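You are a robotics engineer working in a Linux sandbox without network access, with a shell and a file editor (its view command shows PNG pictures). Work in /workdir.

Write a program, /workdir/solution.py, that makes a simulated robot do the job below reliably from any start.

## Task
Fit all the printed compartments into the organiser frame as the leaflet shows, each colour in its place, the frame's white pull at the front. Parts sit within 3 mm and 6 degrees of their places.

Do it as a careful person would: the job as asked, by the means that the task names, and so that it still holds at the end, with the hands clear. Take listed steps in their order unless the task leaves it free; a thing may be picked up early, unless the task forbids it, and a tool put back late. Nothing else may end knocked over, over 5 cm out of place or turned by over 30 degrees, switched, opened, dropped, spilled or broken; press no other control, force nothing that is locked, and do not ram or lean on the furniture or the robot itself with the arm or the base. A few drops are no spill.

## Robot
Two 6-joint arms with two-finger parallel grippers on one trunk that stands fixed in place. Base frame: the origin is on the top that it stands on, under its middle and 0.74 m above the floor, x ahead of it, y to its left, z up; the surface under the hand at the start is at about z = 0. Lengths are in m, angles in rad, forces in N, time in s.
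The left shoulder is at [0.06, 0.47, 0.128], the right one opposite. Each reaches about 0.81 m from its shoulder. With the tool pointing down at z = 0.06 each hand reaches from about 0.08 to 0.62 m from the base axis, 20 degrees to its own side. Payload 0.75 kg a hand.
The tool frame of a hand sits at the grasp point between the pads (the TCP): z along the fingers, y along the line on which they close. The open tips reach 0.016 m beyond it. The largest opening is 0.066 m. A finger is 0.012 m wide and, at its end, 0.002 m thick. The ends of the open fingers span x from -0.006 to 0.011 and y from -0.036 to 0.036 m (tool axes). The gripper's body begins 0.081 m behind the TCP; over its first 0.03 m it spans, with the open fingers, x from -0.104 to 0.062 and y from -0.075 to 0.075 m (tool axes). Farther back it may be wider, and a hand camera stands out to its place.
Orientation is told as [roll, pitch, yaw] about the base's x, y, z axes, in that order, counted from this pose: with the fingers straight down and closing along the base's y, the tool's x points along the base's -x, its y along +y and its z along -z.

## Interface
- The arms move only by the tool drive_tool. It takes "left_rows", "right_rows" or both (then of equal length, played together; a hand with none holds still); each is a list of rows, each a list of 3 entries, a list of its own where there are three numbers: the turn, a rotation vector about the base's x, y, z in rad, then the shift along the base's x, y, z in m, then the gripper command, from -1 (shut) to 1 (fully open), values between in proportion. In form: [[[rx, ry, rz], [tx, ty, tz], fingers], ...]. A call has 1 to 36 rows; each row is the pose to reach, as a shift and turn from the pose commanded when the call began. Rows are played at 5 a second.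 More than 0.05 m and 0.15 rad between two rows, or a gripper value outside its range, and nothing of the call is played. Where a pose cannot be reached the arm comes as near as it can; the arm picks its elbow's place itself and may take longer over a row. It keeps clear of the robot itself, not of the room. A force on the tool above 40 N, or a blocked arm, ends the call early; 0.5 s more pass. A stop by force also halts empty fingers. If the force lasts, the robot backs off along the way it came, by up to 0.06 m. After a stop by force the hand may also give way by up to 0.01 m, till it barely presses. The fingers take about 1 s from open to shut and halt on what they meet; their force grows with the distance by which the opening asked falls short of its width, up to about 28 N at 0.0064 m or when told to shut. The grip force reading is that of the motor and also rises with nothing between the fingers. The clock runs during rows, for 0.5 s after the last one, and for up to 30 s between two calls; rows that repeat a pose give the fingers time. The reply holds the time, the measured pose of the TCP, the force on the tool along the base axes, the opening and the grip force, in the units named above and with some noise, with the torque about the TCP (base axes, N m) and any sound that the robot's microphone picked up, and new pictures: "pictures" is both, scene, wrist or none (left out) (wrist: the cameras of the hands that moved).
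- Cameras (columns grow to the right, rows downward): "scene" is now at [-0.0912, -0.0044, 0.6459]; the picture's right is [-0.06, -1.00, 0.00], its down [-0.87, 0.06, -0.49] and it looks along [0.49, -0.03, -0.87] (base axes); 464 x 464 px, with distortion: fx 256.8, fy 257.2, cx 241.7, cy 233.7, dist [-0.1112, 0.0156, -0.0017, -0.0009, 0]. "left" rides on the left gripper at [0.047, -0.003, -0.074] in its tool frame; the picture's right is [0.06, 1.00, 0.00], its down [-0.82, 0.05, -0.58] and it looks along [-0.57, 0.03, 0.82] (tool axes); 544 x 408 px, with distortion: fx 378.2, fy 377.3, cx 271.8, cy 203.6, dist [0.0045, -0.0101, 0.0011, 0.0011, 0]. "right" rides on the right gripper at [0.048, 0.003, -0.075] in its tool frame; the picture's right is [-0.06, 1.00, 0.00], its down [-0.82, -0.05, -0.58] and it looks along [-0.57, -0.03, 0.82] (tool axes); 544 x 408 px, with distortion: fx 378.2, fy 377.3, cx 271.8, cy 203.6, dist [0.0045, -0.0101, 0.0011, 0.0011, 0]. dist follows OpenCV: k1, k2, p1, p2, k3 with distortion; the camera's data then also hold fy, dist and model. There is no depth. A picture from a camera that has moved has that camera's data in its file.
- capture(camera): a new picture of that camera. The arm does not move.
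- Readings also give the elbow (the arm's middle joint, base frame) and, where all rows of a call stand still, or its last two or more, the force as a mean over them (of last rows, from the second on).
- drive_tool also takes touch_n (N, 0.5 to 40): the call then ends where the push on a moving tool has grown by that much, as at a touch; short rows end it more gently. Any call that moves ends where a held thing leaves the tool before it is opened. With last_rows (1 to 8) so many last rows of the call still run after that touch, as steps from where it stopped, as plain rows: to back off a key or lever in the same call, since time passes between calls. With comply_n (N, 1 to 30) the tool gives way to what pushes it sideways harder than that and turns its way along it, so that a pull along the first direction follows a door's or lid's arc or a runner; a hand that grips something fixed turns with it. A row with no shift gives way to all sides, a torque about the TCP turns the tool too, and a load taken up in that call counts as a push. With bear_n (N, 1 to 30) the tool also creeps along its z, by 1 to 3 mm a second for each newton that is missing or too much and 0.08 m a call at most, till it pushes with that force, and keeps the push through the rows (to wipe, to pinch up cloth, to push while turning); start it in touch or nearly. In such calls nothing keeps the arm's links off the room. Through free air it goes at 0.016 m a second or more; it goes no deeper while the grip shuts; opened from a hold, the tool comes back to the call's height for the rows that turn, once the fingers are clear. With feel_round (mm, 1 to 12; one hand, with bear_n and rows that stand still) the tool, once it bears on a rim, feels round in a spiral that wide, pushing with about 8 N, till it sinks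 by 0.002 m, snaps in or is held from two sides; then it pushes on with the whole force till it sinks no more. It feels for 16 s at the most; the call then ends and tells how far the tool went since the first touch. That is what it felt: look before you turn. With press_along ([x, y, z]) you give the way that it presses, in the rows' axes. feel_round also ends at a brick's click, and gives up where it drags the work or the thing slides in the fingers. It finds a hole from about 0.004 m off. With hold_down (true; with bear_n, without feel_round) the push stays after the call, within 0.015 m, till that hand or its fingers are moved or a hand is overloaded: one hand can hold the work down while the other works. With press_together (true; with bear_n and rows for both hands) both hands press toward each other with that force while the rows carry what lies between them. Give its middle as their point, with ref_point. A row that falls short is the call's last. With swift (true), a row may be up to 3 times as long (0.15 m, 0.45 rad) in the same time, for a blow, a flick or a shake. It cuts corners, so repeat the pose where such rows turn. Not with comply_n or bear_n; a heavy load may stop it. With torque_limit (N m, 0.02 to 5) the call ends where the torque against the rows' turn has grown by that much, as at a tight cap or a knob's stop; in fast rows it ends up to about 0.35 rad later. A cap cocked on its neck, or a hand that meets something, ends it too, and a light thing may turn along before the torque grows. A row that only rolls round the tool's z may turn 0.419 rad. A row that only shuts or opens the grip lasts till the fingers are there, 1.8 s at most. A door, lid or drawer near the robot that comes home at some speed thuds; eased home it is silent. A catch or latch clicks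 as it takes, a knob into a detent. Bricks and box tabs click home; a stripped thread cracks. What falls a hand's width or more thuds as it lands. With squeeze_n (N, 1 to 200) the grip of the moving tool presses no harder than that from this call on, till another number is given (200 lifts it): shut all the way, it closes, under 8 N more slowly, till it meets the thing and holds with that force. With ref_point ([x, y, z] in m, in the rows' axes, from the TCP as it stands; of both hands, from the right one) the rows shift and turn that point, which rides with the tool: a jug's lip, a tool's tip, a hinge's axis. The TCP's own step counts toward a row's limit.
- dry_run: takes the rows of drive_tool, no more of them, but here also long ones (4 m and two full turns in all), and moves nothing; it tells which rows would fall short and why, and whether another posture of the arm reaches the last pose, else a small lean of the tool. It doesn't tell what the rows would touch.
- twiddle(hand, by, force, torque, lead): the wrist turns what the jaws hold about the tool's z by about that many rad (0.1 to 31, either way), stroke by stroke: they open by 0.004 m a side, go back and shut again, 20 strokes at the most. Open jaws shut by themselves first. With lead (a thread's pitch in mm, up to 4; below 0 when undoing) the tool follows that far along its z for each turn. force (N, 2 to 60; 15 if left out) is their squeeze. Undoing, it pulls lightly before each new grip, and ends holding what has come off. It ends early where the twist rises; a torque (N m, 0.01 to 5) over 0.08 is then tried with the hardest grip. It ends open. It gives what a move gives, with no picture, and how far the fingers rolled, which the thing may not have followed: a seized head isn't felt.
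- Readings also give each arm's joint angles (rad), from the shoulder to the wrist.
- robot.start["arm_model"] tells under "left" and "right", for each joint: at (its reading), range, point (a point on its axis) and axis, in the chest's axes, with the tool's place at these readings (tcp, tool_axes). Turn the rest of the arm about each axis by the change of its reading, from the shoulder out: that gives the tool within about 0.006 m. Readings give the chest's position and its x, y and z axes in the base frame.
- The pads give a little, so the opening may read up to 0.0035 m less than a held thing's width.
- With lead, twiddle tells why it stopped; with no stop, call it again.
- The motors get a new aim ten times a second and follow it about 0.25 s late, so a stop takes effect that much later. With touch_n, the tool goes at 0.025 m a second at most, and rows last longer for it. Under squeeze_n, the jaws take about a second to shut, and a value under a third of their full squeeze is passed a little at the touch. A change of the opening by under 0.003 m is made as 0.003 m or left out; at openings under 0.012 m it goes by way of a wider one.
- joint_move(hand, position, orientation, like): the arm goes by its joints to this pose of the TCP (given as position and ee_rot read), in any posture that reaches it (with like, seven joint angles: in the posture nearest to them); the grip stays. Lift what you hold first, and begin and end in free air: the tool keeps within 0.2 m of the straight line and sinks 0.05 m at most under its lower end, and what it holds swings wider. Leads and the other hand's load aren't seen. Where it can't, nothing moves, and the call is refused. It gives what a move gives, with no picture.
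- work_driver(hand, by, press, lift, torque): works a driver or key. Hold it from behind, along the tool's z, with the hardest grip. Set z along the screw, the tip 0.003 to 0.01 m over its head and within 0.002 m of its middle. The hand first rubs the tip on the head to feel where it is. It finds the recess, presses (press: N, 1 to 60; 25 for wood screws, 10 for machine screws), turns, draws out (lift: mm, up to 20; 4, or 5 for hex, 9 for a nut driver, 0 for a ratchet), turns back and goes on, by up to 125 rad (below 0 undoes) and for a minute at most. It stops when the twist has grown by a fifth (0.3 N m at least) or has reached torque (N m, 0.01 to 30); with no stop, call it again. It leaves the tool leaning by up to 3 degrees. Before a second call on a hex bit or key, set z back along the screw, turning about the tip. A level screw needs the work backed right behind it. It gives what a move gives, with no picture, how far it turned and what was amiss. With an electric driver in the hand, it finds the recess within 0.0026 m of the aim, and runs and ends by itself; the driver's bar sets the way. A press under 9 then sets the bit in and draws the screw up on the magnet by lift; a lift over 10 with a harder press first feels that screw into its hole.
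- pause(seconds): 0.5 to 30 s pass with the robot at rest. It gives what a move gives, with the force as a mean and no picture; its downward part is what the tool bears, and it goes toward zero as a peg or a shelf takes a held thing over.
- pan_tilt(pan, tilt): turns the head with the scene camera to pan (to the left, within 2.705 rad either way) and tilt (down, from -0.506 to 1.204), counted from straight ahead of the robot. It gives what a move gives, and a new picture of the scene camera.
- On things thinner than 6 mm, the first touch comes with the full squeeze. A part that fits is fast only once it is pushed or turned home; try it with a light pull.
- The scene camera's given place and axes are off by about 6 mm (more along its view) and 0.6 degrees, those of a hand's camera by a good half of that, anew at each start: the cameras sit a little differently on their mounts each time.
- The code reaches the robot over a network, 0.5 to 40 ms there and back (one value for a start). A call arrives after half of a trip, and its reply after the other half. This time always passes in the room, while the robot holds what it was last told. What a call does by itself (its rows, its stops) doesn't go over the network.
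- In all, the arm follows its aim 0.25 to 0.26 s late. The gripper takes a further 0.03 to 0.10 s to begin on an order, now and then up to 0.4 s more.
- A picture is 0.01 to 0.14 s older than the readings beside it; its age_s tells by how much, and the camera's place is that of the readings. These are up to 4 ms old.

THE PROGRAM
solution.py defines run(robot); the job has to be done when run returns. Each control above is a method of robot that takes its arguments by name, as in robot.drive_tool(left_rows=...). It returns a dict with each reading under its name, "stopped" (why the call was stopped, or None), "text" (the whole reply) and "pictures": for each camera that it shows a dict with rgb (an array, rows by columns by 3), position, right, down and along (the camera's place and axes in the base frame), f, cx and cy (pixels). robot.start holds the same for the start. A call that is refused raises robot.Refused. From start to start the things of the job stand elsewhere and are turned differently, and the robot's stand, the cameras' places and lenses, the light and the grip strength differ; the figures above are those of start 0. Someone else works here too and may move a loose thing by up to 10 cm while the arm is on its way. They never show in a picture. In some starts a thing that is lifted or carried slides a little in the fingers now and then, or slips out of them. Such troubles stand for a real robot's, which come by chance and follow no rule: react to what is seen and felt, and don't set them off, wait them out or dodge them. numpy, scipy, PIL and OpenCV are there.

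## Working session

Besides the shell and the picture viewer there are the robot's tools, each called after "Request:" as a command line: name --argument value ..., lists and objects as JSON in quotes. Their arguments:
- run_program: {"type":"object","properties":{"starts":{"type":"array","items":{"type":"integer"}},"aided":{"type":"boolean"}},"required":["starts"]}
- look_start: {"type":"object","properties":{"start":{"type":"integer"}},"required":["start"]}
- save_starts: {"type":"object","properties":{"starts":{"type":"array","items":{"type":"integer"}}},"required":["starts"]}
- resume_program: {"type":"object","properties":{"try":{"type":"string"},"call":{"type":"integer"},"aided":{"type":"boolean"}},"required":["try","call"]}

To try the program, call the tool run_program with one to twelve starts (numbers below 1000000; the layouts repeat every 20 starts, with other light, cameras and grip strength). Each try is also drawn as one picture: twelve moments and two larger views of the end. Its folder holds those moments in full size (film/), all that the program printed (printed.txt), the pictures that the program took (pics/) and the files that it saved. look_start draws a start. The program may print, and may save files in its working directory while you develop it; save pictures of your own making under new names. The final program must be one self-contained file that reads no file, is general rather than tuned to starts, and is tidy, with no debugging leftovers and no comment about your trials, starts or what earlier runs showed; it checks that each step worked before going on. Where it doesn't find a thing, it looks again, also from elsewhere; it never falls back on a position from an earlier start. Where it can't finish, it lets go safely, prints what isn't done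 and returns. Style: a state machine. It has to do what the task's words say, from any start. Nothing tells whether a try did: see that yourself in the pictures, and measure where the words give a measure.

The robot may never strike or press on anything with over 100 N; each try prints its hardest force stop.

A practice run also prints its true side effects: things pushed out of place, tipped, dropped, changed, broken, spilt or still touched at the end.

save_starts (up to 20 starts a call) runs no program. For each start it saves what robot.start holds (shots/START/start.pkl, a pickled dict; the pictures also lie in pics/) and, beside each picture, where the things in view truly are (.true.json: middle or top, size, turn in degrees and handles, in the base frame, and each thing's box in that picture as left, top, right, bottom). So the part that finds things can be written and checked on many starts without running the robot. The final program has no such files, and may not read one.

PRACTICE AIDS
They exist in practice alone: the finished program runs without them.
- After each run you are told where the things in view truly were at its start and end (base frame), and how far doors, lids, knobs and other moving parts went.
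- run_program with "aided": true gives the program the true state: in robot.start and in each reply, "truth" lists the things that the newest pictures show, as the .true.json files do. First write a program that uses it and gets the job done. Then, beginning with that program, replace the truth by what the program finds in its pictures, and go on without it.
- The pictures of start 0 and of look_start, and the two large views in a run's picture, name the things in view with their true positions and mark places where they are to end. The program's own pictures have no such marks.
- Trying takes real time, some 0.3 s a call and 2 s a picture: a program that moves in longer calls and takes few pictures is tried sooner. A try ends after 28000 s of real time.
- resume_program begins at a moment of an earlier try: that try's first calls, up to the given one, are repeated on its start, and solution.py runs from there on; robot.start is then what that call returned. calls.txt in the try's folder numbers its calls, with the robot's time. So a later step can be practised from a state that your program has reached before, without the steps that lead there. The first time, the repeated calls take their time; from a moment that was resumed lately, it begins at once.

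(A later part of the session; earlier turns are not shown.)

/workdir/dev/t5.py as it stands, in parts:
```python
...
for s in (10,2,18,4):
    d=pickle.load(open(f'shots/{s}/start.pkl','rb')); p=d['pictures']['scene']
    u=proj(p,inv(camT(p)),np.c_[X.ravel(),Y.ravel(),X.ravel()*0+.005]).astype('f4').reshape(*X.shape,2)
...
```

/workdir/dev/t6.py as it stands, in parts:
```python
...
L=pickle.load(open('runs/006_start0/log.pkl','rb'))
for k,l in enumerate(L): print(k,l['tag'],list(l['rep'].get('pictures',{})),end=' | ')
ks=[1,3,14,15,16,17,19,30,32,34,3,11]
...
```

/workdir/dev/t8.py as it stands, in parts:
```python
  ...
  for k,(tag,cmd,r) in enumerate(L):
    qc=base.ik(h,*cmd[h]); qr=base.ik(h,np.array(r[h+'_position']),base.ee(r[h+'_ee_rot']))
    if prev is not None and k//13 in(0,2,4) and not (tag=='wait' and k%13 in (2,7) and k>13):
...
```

```bash
mkdir -p /workdir/src && cd /workdir/src && cat > a_geometry.py <<'E'
"""Fits the printed compartments into the organiser frame, as the leaflet shows.

The head camera finds the things roughly. The hand cameras then fit edge models to them, so every
grip and every insertion is steered by the pose of the thing relative to the fingers.
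"""
import cv2
import numpy as np
from scipy.spatial.transform import Rotation

MM = 0.001
DEG = np.pi / 180
inv = np.linalg.inv
norm = np.linalg.norm

# The leaflet's plan from above, the pull at its lower edge, and the order of its steps.
PLAN = ("OOTTT",
        "OYRBB",
        "WGRVA",
        "WZPAA")
STEPS = (("T", "teal"), ("O", "orange"), ("B", "blue"), ("R", "red"), ("Y", "yellow"),
         ("V", "purple"), ("G", "green"), ("W", "white"), ("P", "pink"), ("Z", "yellow"),
         ("A", "grey"))

PITCH = 45 * MM
PART_HALF = 22 * MM
PART_HEIGHT = 38 * MM
FRAME_HALF = np.array([118, 95.5]) * MM
FRAME_FLOOR = 8 * MM
FRAME_HEIGHT = 28 * MM
BOARD_HALF = np.array([130, 150]) * MM
BOARD_HEIGHT = 9 * MM
LEAFLET_HALF = 210 * MM
LEAFLET_LEAN = 27 * DEG
POLE_FOOT = 55 * MM
FULL_OPENING = 66 * MM
PAD = np.array([2.4, 0, 16]) * MM  # between the fingertips, in the tool frame
DOWN = np.diag([-1.0, 1, -1, 1])  # the tool pointing straight down


# ---------------------------------------------------------------------------------- geometry

def shift(x=0.0, y=0.0, z=0.0):
    pose = np.eye(4)
    pose[:3, 3] = x, y, z
    return pose


def turn(axis, angle):
    """Rotation about the x, y or z axis (0, 1, 2)."""
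    i, j = (axis + 1) % 3, (axis + 2) % 3
    pose = np.eye(4)
    pose[i, i] = pose[j, j] = np.cos(angle)
    pose[j, i], pose[i, j] = np.sin(angle), -np.sin(angle)
    return pose


def planar(x, y, yaw, z=0.0):
    return shift(x, y, z) @ turn(2, yaw)


def flat(pose):
    """The x, y and yaw of a pose."""
    return np.array([pose[0, 3], pose[1, 3], np.arctan2(pose[1, 0], pose[0, 0])])


def from_twist(twist):
    """The pose of a rotation vector and a shift."""
    pose = shift(*twist[3:])
    pose[:3, :3] = Rotation.from_rotvec(twist[:3]).as_matrix()
    return pose


def to_twist(pose):
    return np.r_[Rotation.from_matrix(pose[:3, :3]).as_rotvec(), pose[:3, 3]]


def apply(pose, points):
    return points @ pose[:3, :3].T + pose[:3, 3]


def wrap(angle):
    return (angle + np.pi) % (2 * np.pi) - np.pi


def tilt(pose):
    return np.arccos(np.clip(pose[2, 2], -1, 1))


def grid(*axes):
    return np.stack(np.meshgrid(*axes, indexing="ij"), -1).reshape(-1, len(axes))


CUBE = grid((-1.0, 1.0), (-1.0, 1.0), (-1.0, 1.0))


class Boxes:
    """A set of boxes, each given by its pose and its half sizes."""

    def __init__(self, items=()):
        self.items = list(items)
        self.inverse = np.array([inv(pose) for pose, _ in self.items]).reshape(-1, 4, 4)
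        self.half = np.array([half for _, half in self.items]).reshape(-1, 1, 3)

    def __add__(self, other):
        return Boxes(self.items + other.items)

    def at(self, pose):
        return Boxes((pose @ own, half) for own, half in self.items)

    def corners(self):
        return [apply(pose, CUBE * half) for pose, half in self.items]

    def local(self, points):
        return points @ self.inverse[:, :3, :3].transpose(0, 2, 1) + self.inverse[:, None, :3, 3]

    def distance(self, points):
        """From each point to the nearest box; negative inside of one."""
        out = np.abs(self.local(points)) - self.half
        each = norm(np.maximum(out, 0), axis=2) + np.minimum(out.max(2), 0)
        return each.min(0, initial=1.0)

    def hide(self, points, eye):
        """Which of the points cannot be seen from the eye."""
        start = self.local(points)
        way = self.local(eye[None]) - start + 1e-12
        half = self.half - 0.15 * MM
        a, b = (-half - start) / way, (half - start) / way
        enter, leave = np.minimum(a, b).max(2), np.maximum(a, b).min(2)
        return (np.maximum(enter, 0) < np.minimum(leave, 1)).any(0)


def box(low, high):
    """A box between two corners, given in millimetres."""
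    low, high = np.array(low) * MM, np.array(high) * MM
    return Boxes([(shift(*(low + high) / 2), (high - low) / 2)])


# ------------------------------------------------------------------------------------ models

# Colours as lines in the plane (log red/blue, log green/magenta), counted from neutral.
HUES = {
    "wood": ((0.33, 0.05), (0.75, 0.07)),
    "neutral": ((-0.05, 0.0), (0.06, 0.01)),
    "orange": ((1.2, -0.04), (1.8, 0.08), (2.9, 0.4)),
    "yellow": ((1.0, 0.35), (3.0, 1.15)),
    "red": ((0.9, -0.45), (1.25, -0.78), (1.9, -1.25)),
    "pink": ((0.45, -0.42), (0.85, -0.9)),
    "purple": ((-0.3, -0.35), (-0.8, -0.7)),
    "blue": ((-0.55, -0.06), (-1.1, 0.0), (-1.7, 0.13)),
    "teal": ((-0.45, 0.3), (-1.9, 1.0)),
    "green": ((0.15, 0.5), (-0.25, 1.2)),
}
HUE = {name: index for index, name in enumerate(HUES)}
ANY_HUE = -1
ANY_VIEW = (-2.0, 2.0)


def edge(start, end, side, hue, step=0, view=ANY_VIEW, spacing=3.0):
    """Samples of a straight edge (mm). Its surface lies towards `side` and has the given hue.

    `step` tells if that surface is brighter (1) or darker (-1) than what lies beyond the edge.
    The edge shows only while the slope of the line of sight towards `side` is within `view`.
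    """
    start, end = np.array(start, float), np.array(end, float)
    count = round(norm(end - start) / spacing)
    points = start + (np.arange(count)[:, None] + 0.5) / count * (end - start)
    rest = np.r_[(end - start) / norm(end - start), side, hue, step, view]
    return np.c_[points * MM, np.tile(rest, (count, 1))]


def edges_at(pose, edges):
    rotation = pose[:3, :3].T
    return np.c_[apply(pose, edges[:, :3]), edges[:, 3:6] @ rotation, edges[:, 6:9] @ rotation,
                 edges[:, 9:]]


INWARD, OUTWARD = (-1, 0, 0), (1, 0, 0)


class Part:
    """A compartment. Its frame lies under its middle, with the axes of the organiser frame."""

    def __init__(self, letter, colour):
        self.colour = colour
        self.hue = HUE.get(colour, HUE["neutral"])
        cells = PITCH * np.array([(column - 2, 1.5 - row) for row, line in enumerate(PLAN)
                                  for column, mark in enumerate(line) if mark == letter])
        self.slot = shift(*cells.mean(0), FRAME_FLOOR)
        self.cells = cells - cells.mean(0)
        self.symmetries = [quarter for quarter in (turn(2, k * np.pi / 2) for k in range(4))
                           if all(self.covers(quarter[:2, :2] @ cell) for cell in self.cells)]
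        self.body, self.walls, edges = Boxes(), Boxes(), []
        for cell in self.cells:
            self.body += box((-22, -22, 0), (22, 22, 38)).at(shift(*cell))
            self.walls += box((-21, -21, 4), (21, 21, 6.7)).at(shift(*cell))
            for k in range(4):
                face = planar(*cell, k * np.pi / 2)
                shared = self.covers(cell + PITCH * face[:2, 0])
                wall, lines = self.divider() if shared else self.outer_wall()
                self.walls += wall.at(face)
                edges += [edges_at(face, line) for line in lines]
        self.edges = np.vstack(edges)
        self.corners = np.vstack(self.body.corners())
        self.pose = None
        self.seated = False
        self.attempts = 0

    def covers(self, point):
        return np.abs(self.cells - point).max(1).min() <= PITCH / 2 + 1e-6

    def outer_wall(self):
        return box((20, -22, 4), (22, 22, 38)), [
            edge((20, -17, 38), (20, 17, 38), OUTWARD, self.hue, 1),
            edge((22, -17, 38), (22, 17, 38), INWARD, self.hue, view=(0.02, 9)),
            edge((22, -17, 4), (22, 17, 4), INWARD, self.hue, view=(-1, -0.1))]

    def divider(self):
        return box((21, -22, 4), (24, 22, 30)), [
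            edge((21, -16, 30), (21, 16, 30), OUTWARD, self.hue, 1)]


class Frame:
    """The organiser frame. Its frame lies under the middle of the grid, the pull towards -y."""

    def __init__(self):
        grey, edges = HUE["neutral"], []
        self.body = box((-118, -95.5, 0), (118, 95.5, 27))
        self.pull = box((-35, -107.5, 8), (35, -95.5, 22))
        self.walls = self.pull + box((-118, -95.5, 0), (118, 95.5, 8))
        for k in range(4):
            side = turn(2, k * np.pi / 2)
            a, b = np.roll(FRAME_HALF, k) / MM
            self.walls += box((a - 5, -b, 0), (a, b, 25.5)).at(side)
            self.walls += box((a - 3, -b, 0), (a - 2, b, 28)).at(side)
            for u, v in ((4 - b, -40), (40, b - 4)) if k == 3 else ((4 - b, b - 4),):
                edges += [edges_at(side, line) for line in (
                    edge((a, u, 3), (a, v, 3), INWARD, grey, -1, (-9, -0.1)),
                    edge((a, u, 25.5), (a, v, 25.5), INWARD, grey, -1, (0.05, 0.7)))]
            for cell in PITCH * grid(np.arange(5) - 2, np.arange(4) - 1.5):
                edges += [edges_at(shift(*cell) @ side, line) for line in (
                    edge((18.76, -16, 8), (18.76, 16, 8), OUTWARD, grey, 1, (-9, 0.6), 5),
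                    edge((22.05, -16, 11.5), (22.05, 16, 11.5), OUTWARD, grey, 1, (1.15, 9), 5))]
        self.edges = np.vstack(edges)
        self.pose = None


def finger_section(back, opening):
    """The x and y limits (mm) of a finger, so many millimetres behind its tip."""
    inner = opening / MM / 2
    outer = inner + 1.75 + min(0.444 * back, 14.3 + 0.15 * back)
    return (-2.5 - 0.36 * back, 7.3 + 0.2 * back), (inner + 0.1 * back - 0.1, outer)


def finger_points(opening, backs=(0, 3, 6, 9, 12, 16, 20, 25, 32, 43, 70)):
    """Points on the finger on the tool's +y side."""
    points = []
    for back in backs:
        xs, ys = finger_section(back, opening)
        points.append(grid(np.linspace(*xs, 3), ys, [16 - back]))
    return np.vstack(points) * MM


def finger_edges(opening):
    """The outlines of both fingers, as their own camera sees them."""
    def corner(back, i, j, side):
        xs, ys = finger_section(back, opening)
        return np.array([xs[i], side * ys[j], 16 - back])

    return np.vstack([line for s in (1, -1) for line in (
        edge(corner(4, 1, 1, s), corner(36, 1, 1, s), (-1, -s, 0), ANY_HUE, -1, spacing=1.5),
        edge(corner(6, 0, 0, s), corner(54, 0, 0, s), (1, s, 0), ANY_HUE, -1, spacing=2),
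        edge(corner(0, 1, 0, s) - (1, 0, 0), corner(0, 0, 0, s) + (1, 0, 0), (0, s, -1), ANY_HUE,
             -1, spacing=0.6))])


HAND_BODY = MM * np.vstack([
    grid(np.linspace(-104, 62, 8), np.linspace(-75, 75, 7), [-81]),
    grid((-104, 0, 70), (-75, 0, 75), (-111, -150))])


def hand_points(opening):
    finger = finger_points(opening)
    return np.vstack([finger, finger * (1, -1, 1), HAND_BODY])


def leaflet_boxes(foot):
    """The leaflet, from the pose of the middle of its lower edge."""
    return box((0, -210, 0), (30, 210, 300)).at(foot @ turn(1, LEAFLET_LEAN))


POLE = box((-30, -30, 0), (30, 30, 700))
BOARD = box((-130, -150, 0), (130, 150, 9))
E
cat > b_vision.py <<'E'


# ------------------------------------------------------------------------------------ vision

CHROMA_LOW, CHROMA_STEP, CHROMA_BINS = -3.5, 0.02, 350


def hue_distances():
    """For each hue, its distance from every bin of the chroma plane."""
    tables = []
    for line in HUES.values():
        image = np.ones((CHROMA_BINS, CHROMA_BINS), np.uint8)
        bins = np.round((np.array(line) - CHROMA_LOW) / CHROMA_STEP).astype(np.int32)
        cv2.polylines(image, [bins], False, 0)
        tables.append(cv2.distanceTransform(image, cv2.DIST_L2, 5) * CHROMA_STEP)
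    return np.array(tables)


HUE_DISTANCE = hue_distances()


class Fit:
    """The outcome of fitting edges: a motion of the model and how well the picture backs it."""

    def __init__(self, motion, support=0.0, count=0, spread=np.full(6, np.inf)):
        self.motion, self.support, self.count, self.spread = motion, support, count, spread

    def good(self, support=0.45):
        return self.support >= support and self.count >= 20

    def complete(self):
        """Whether the picture fixes all six degrees of freedom by itself."""
        return self.good(0.55) and (self.spread < np.repeat((0.3 * DEG, 0.6 * MM), 3)).all()


class Picture:
    """A picture with its camera's pose. `hidden` are convex point sets that block the view."""

    def __init__(self, shot, pose, hidden=(), neutral=None):
        self.shot, self.pose = shot, pose
        rgb = shot["rgb"].astype(np.float32)
        self.tone = cv2.GaussianBlur(np.sqrt(rgb), (0, 0), 0.7)
        self.clear = np.ones(rgb.shape[:2], np.uint8)
        for points in hidden:
            self.mask(points)
        log = np.log(cv2.GaussianBlur(rgb, (0, 0), 0.8) + 6)
        self.chroma = np.dstack([log[..., 0] - log[..., 2],
                                 log[..., 1] - (log[..., 0] + log[..., 2]) / 2])
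        self.light = log.mean(2)
        self.neutral = self.find_neutral() if neutral is None else neutral
        bins = np.round((self.chroma - self.neutral - CHROMA_LOW) / CHROMA_STEP).astype(int)
        self.bins = tuple(np.clip(bins, 0, CHROMA_BINS - 1).transpose(2, 0, 1)[::-1])
        self.hues = HUE_DISTANCE.argmin(0).astype(np.uint8)[self.bins]
        wood = self.light[(self.hues == HUE["wood"]) & (self.clear > 0)]
        self.light -= np.percentile(wood if wood.size > 500 else self.light, 70)

    def project(self, points):
        """The pixels of points; far outside of the picture for those that it cannot show."""
        x, y, z = apply(inv(self.pose), points).T
        x, y = x / np.maximum(z, MM), y / np.maximum(z, MM)
        k1, k2, p1, p2, _ = self.shot["dist"]
        r = np.minimum(x * x + y * y, 2.5)
        gain = 1 + k1 * r + k2 * r * r
        return np.c_[
            self.shot["f"] * (x * gain + 2 * p1 * x * y + p2 * (r + 2 * x * x)) + self.shot["cx"],
            self.shot["fy"] * (y * gain + 2 * p2 * x * y + p1 * (r + 2 * y * y)) + self.shot["cy"]]

    @staticmethod
    def sample(image, pixels, method=cv2.INTER_LINEAR):
        return cv2.remap(image, pixels.astype(np.float32), None, method)

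    def mask(self, points):
        """Leaves out what lies behind a convex body."""
        pixels = np.clip(self.project(points), -5000, 5000).round().astype(np.int32)
        outline = cv2.convexHull(pixels)
        cv2.fillConvexPoly(self.clear, outline, 0)
        cv2.polylines(self.clear, [outline], True, 0, self.clear.shape[1] // 100)

    def find_neutral(self):
        """The camera's colour cast, from the dark grey frame in the middle of the table."""
        pixels = self.project(grid(np.linspace(0.15, 0.5, 100), np.linspace(-0.2, 0.2, 100), [0]))
        clear, light, chroma = (self.sample(image, pixels[None], cv2.INTER_NEAREST)[0]
                                for image in (self.clear, self.light, self.chroma))
        pale = (clear > 0) & (np.abs(chroma) < (0.5, 0.2)).all(1)
        dark = pale & (light < np.percentile(self.light, 90) - 0.6)
        return np.median(chroma[dark], 0) if dark.sum() > 50 else np.zeros(2)

    def likeness(self, colour):
        """From -1 to 1 for each pixel: how much it looks like that colour."""
        hue = HUE.get(colour, HUE["neutral"])
        lead = np.delete(HUE_DISTANCE, hue, 0).min(0) - HUE_DISTANCE[hue]
        score = np.clip(lead[self.bins] / 0.15, -1, 1)
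        if colour in ("white", "grey"):
            brighter = (self.light + 0.72) / 0.2
            score = np.minimum(score, np.clip(brighter if colour == "white" else -brighter, 0, 1))
        return score.astype(np.float32)

    def top_view(self, score, middle, radius, step):
        """A square map of the score on the level plane through `middle`, indexed [y, x]."""
        axis = np.arange(-round(radius / step), round(radius / step) + 1) * step
        points = grid(axis, axis, [0])[:, (1, 0, 2)] + middle
        pixels = self.project(points).reshape(len(axis), len(axis), 2)
        return self.sample(score * self.clear, pixels), axis

    def peaks(self, score, middle, radius, size, count):
        """Where the score is highest over patches of about that size."""
        step = 4 * MM
        view, axis = self.top_view(score, middle, radius, step)
        view = cv2.GaussianBlur(np.maximum(view, 0), (0, 0), size / step / 3)
        found = []
        while len(found) < count and view.max() > 0.12:
            place = cv2.minMaxLoc(view)[3]
            found.append(middle[:2] + axis[list(place)])
            cv2.circle(view, place, round(size / step), 0, -1)
        return found

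    def search(self, score, body, guess, reach, sweep):
        """Slides and turns a body's silhouette over the score. Returns its pose and the match.

        The match is 1 where the score is full inside of the silhouette and least around it.
        """
        corners = body.corners()
        size = norm(np.vstack(corners)[:, :2], axis=1).max()
        eye, best = self.pose[:3, 3], (guess, -1.0)
        for step, turn_step in ((size / 16, 8 * DEG), (size / 32, 3 * DEG), (size / 50, DEG)):
            pose = best[0]
            middle = apply(pose, np.vstack(corners)).mean(0)
            ring = max(2, round(7 * MM / step))
            half = round((size + 40 * MM) / step) + ring
            slide = round(reach / step)
            view, _ = self.top_view(score, middle, (half + slide) * step, step)
            best = pose, -1.0
            for angle in turn_step * np.arange(-(sweep // turn_step), sweep // turn_step + 1):
                turned = shift(*pose[:3, 3]) @ turn(2, angle) @ shift(*-pose[:3, 3]) @ pose
                inside = np.zeros((2 * half + 1,) * 2, np.uint8)
                for points in corners:
                    rays = apply(turned, points) - eye
                    cast = eye[:2] + rays[:, :2] * (middle[2] - eye[2]) / rays[:, 2:]
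                    pixels = np.round(((cast - middle[:2]) / step + half) * 16).astype(np.int32)
                    cv2.fillConvexPoly(inside, cv2.convexHull(pixels), 1, shift=4)
                around = cv2.dilate(inside, np.ones((2 * ring + 1,) * 2, np.uint8)) - inside
                template = np.float32(0.7 * inside / inside.sum() - 0.3 * around / around.sum())
                _, match, _, place = cv2.minMaxLoc(cv2.matchTemplate(view, template, cv2.TM_CCORR))
                if match > best[1]:
                    best = shift(*(np.array(place) - slide) * step) @ turned, match
            reach, sweep = max(4 * step, reach / 3), 1.6 * turn_step
        return best

    def mean(self, score, points):
        """The mean score at those of the points that are in clear view, and their share."""
        pixels = self.project(points)[None]
        seen = self.sample(self.clear, pixels, cv2.INTER_NEAREST) > 0
        return self.sample(score, pixels)[seen].sum() / max(seen.sum(), 1), seen.mean()

    def visible(self, edges, solids):
        eye = self.pose[:3, 3]
        sight = eye - edges[:, :3]
        slope = (sight * edges[:, 6:9]).sum(1) / np.abs(sight[:, 2])
        pixels = self.project(edges[:, :3])
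        keep = ((slope > edges[:, 11]) & (slope < edges[:, 12]) & (pixels > 4).all(1)
                & (pixels < np.array(self.clear.shape[::-1]) - 5).all(1))
        columns, rows = pixels[keep].astype(int).T
        edges = edges[keep][self.clear[rows, columns] > 0]
        return edges[~solids.hide(edges[:, :3], eye)]

    def crossings(self, edges, pixels, normals, width):
        """Along each edge's normal: for every offset, the nearest fitting step and its weight."""
        offsets = np.arange(-2 * width, 2 * width + 1) / 2
        line = np.arange(-2 * width - 10, 2 * width + 11) / 2
        spots = pixels[:, None] + line[:, None] * normals[:, None]
        along = normals[:, None, ::-1] * (1, -1)
        tone = sum(self.sample(self.tone, spots + k * along, cv2.INTER_CUBIC)
                   for k in (-2, 0, 2)) / 3
        change = tone[:, 12:-8] - tone[:, 8:-12]
        strength = np.where(edges[:, 10:11] == 0, norm(change, axis=2),
                            change.sum(2) * edges[:, 10:11] / np.sqrt(3))
        matches = self.sample(self.hues, spots, cv2.INTER_NEAREST) == edges[:, 9:10]
        hue_fits = (edges[:, 9:10] == ANY_HUE) | np.any(
            [matches[:, 10 + k:10 + k + len(offsets)] for k in (3, 6, 10)], 0)
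        before, after = np.roll(strength, 1, 1), np.roll(strength, -1, 1)
        peak = (strength > before) & (strength >= after) & (strength > 0.25) & hue_fits
        peak[:, [0, -1]] = False
        exact = offsets + (after - before) / 4 / np.maximum(2 * strength - before - after, 1e-6)
        index = np.arange(len(offsets))
        left = np.maximum.accumulate(np.where(peak, index, -1000), 1)
        right = np.minimum.accumulate(np.where(peak, index, 1000)[:, ::-1], 1)[:, ::-1]
        nearest = np.clip(np.where(index - left < right - index, left, right), 0, index[-1])
        weight = peak * np.clip((strength - 0.15) / 0.45, 0, 1)
        return (np.take_along_axis(exact * peak, nearest, 1),
                np.take_along_axis(weight, nearest, 1))

    def fit(self, edges, solids, pivot, sigma, blockers=Boxes()):
        """Moves a model onto the picture's edges, from many starts around where it is expected.

        `sigma` is how far it may turn and shift, in the axes of `pivot`. The model's own `solids`
        move with it, the `blockers` do not.
        """
        random = np.random.default_rng(0)
        sigma = np.maximum(sigma, 1e-6)
        state = np.zeros(6)

        def motion(scaled):
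            return pivot @ from_twist(scaled * sigma) @ inv(pivot)

        for starts, scatter, windows in ((400, 1.2, (6, 4, 3, 2, 1.4, 1)), (80, 0.3, (3, 2, 1.4, 1)),
                                         (1, 0.0, (1.4, 1, 0.8, 0.8))):
            moved = motion(state)
            seen = self.visible(edges_at(moved, edges), solids.at(moved) + blockers)
            if len(seen) < 20:
                return Fit(np.eye(4))
            points = seen[:, :3]
            pixels = self.project(points)
            normals = (self.project(points + 1e-4 * seen[:, 3:6]) - pixels)[:, ::-1] * (1, -1)
            normals /= norm(normals, axis=1)[:, None]
            towards = self.project(points + 1e-4 * seen[:, 6:9]) - pixels
            normals *= np.sign((towards * normals).sum(1))[:, None]
            slopes = np.stack([
                ((self.project(apply(motion(state + nudge) @ inv(moved), points)) - pixels)
                 * normals).sum(1) / 1e-3 for nudge in 1e-3 * np.eye(6)], 1)
            width = int(np.clip(2.5 * scatter * norm(slopes, axis=1).max(), 4, 60))
            nearest, strength = self.crossings(seen, pixels, normals, width)
            squares = (slopes[:, :, None] * slopes[:, None]).reshape(-1, 36)
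            steps = random.normal(0, scatter, (starts, 6)) * random.uniform(0.3, 1, (starts, 1))
            steps[0] = 0
            rows = np.arange(len(seen))
            for window in windows:
                offsets = steps @ slopes.T
                columns = np.clip((2 * (offsets + width) + 0.5).astype(int), 0, 4 * width)
                misses = nearest[rows, columns] - offsets
                weights = strength[rows, columns] * np.exp(-0.5 * (misses / window) ** 2)
                stiffness = (weights @ squares).reshape(-1, 6, 6) / window ** 2
                pull = (weights * misses) @ slopes / window ** 2 - 2 * (state + steps)
                steps = steps + np.linalg.solve(stiffness + 2 * np.eye(6), pull[..., None])[..., 0]
            best = np.argmax(weights.sum(1) - ((state + steps) ** 2).sum(1))
            state = state + steps[best]
        spread = sigma * np.sqrt(np.diag(inv(stiffness[best] + 1e-6 * np.eye(6))))
        return Fit(motion(state), weights[best].mean(), weights[best].sum(), spread)


def sigmas(turns, shifts):
    """Six spreads from degrees and millimetres; single numbers hold for all three axes."""
    return np.r_[np.ones(3) * turns * DEG, np.ones(3) * shifts * MM]


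def camera_pose(shot):
    pose = shift(*shot["position"])
    pose[:3, :3] = Rotation.from_matrix(np.c_[shot["right"], shot["down"], shot["along"]]).as_matrix()
    return pose
E
sed -i 's/^ANY_VIEW = (-2.0, 2.0)/ANY_VIEW = (-1e3, 1e3)/' a_geometry.py
cd /workdir && cat > dev/t9.py <<'E'
import pickle,sys,time,json,glob
exec(open('src/a_geometry.py').read()+open('src/b_vision.py').read())
np.set_printoptions(linewidth=200,suppress=True,precision=1)
sys.path.insert(0,'dev')
def tool(rep,h):
    T=shift(*rep[h+'_position']); T[:3,:3]=Rotation.from_euler('xyz',rep[h+'_ee_rot']).as_matrix(); return T@DOWN
out=[]
for s in range(20):
    d=pickle.load(open(f'shots/{s}/start.pkl','rb'))
    for h in('left','right'):
        sh=d['pictures'][h]; T=tool(d,h); t=time.time()
        p=Picture(sh,camera_pose(sh),neutral=np.zeros(2))
        f=p.fit(edges_at(T,finger_edges(.066)),Boxes(),T,sigmas(0,(3,3,4.5)))
        print(s,h,to_twist(inv(T)@f.motion@T)[3:]*1000,round(f.support,2),f.spread[3:]*1000,round(time.time()-t,2),end=' | ')
    print()
E
python dev/t9.py
```

```text
0 left [-5.8  3.5  6.3] 0.68 [0.  0.  0.1] 0.11 | 0 right [ 1.1  0.2 -4.5] 0.75 [0.  0.  0.1] 0.08 | 
1 left [ 2.8 -0.5 -4.7] 0.89 [0.  0.  0.1] 0.07 | 1 right [-1.5  1.9  5.7] 0.7 [0.  0.  0.1] 0.07 | 
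2 left [-1.5  0.5  4.9] 0.68 [0.  0.  0.1] 0.08 | 2 right [ 6.5 -0.7 -2.2] 0.57 [0.  0.  0.1] 0.07 | 
3 left [ 0.7  1.2 -2.1] 0.83 [0.  0.  0.1] 0.06 | 3 right [ 0.4 -2.9  1.3] 0.74 [0.  0.  0.1] 0.05 | 
4 left [ 2.3 -0.7  0.2] 0.74 [0.  0.  0.1] 0.06 | 4 right [ 1.8  4.2 -1.4] 0.8 [0.  0.  0.1] 0.07 | 
5 left [-0.7 -1.  -7.7] 0.59 [0.  0.  0.1] 0.05 | 5 right [ 4.4  2.9 -5.1] 0.86 [0.  0.  0.1] 0.04 | 
6 left [ 0.6  0.9 -1.5] 0.64 [0.  0.  0.1] 0.08 | 6 right [-1.9 -0.7  8.4] 0.76 [0.  0.  0.1] 0.07 | 
7 left [ 0.6  1.3 -1.8] 0.84 [0.  0.  0.1] 0.08 | 7 right [-6.9  1.   3. ] 0.9 [0.  0.  0.1] 0.07 | 
8 left [-5.8 -2.3 11.1] 0.78 [0.  0.  0.1] 0.07 | 8 right [1.8 4.  3.8] 0.86 [0.  0.  0.1] 0.07 | 
9 left [-1.3  0.1 -2.2] 0.75 [0.  0.  0.1] 0.07 | 9 right [-1.8 -0.1  7.9] 0.66 [0.  0.  0.1] 0.06 | 
10 left [ 0.7 -1.8 -3. ] 0.89 [0.  0.  0.1] 0.05 | 10 right [ 3.4  0.6 -3.6] 0.83 [0.  0.  0.1] 0.06 | 
11 left [3.  3.1 3.1] 0.68 [0.  0.  0.1] 0.07 | 11 right [-0.6 -1.1  3.1] 0.76 [0.  0.  0.1] 0.06 | 
12 left [ 1.8  1.1 -7.8] 0.78 [0.  0.  0.1] 0.05 | 12 right [ 3.2 -2.   2.6] 0.62 [0.  0.  0.1] 0.06 | 
13 left [-2.9 -0.3  3.2] 0.78 [0.  0.  0.1] 0.06 | 13 right [-2.3  2.9 -0.7] 0.76 [0.  0.  0.1] 0.06 | 
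14 left [-0.8 -0.   2.4] 0.67 [0.  0.  0.1] 0.08 | 14 right [-4.  -0.8  0. ] 0.85 [0.  0.  0.1] 0.04 | 
15 left [-3.  -0.9 -1. ] 0.78 [0.  0.  0.1] 0.05 | 15 right [-2.4 -1.5  6.5] 0.59 [0.1 0.  0.1] 0.04 | 
16 left [-2.7  1.5  0.8] 0.78 [0.  0.  0.1] 0.05 | 16 right [1.6 3.8 0.4] 0.77 [0.  0.  0.1] 0.06 | 
17 left [1.2 2.8 0.4] 0.68 [0.  0.  0.1] 0.06 | 17 right [-1.2 -0.5  3.5] 0.71 [0.  0.  0.1] 0.06 | 
18 left [ 1.1  3.8 -1.8] 0.71 [0.  0.  0.1] 0.05 | 18 right [-0.4 -1.1 -1.1] 0.75 [0.  0.  0.1] 0.06 | 
19 left [ 4.   1.  -5.9] 0.84 [0.  0.  0.1] 0.05 | 19 right [-1.7 -7.1  0.4] 0.63 [0.  0.  0.1] 0.06 | 
```

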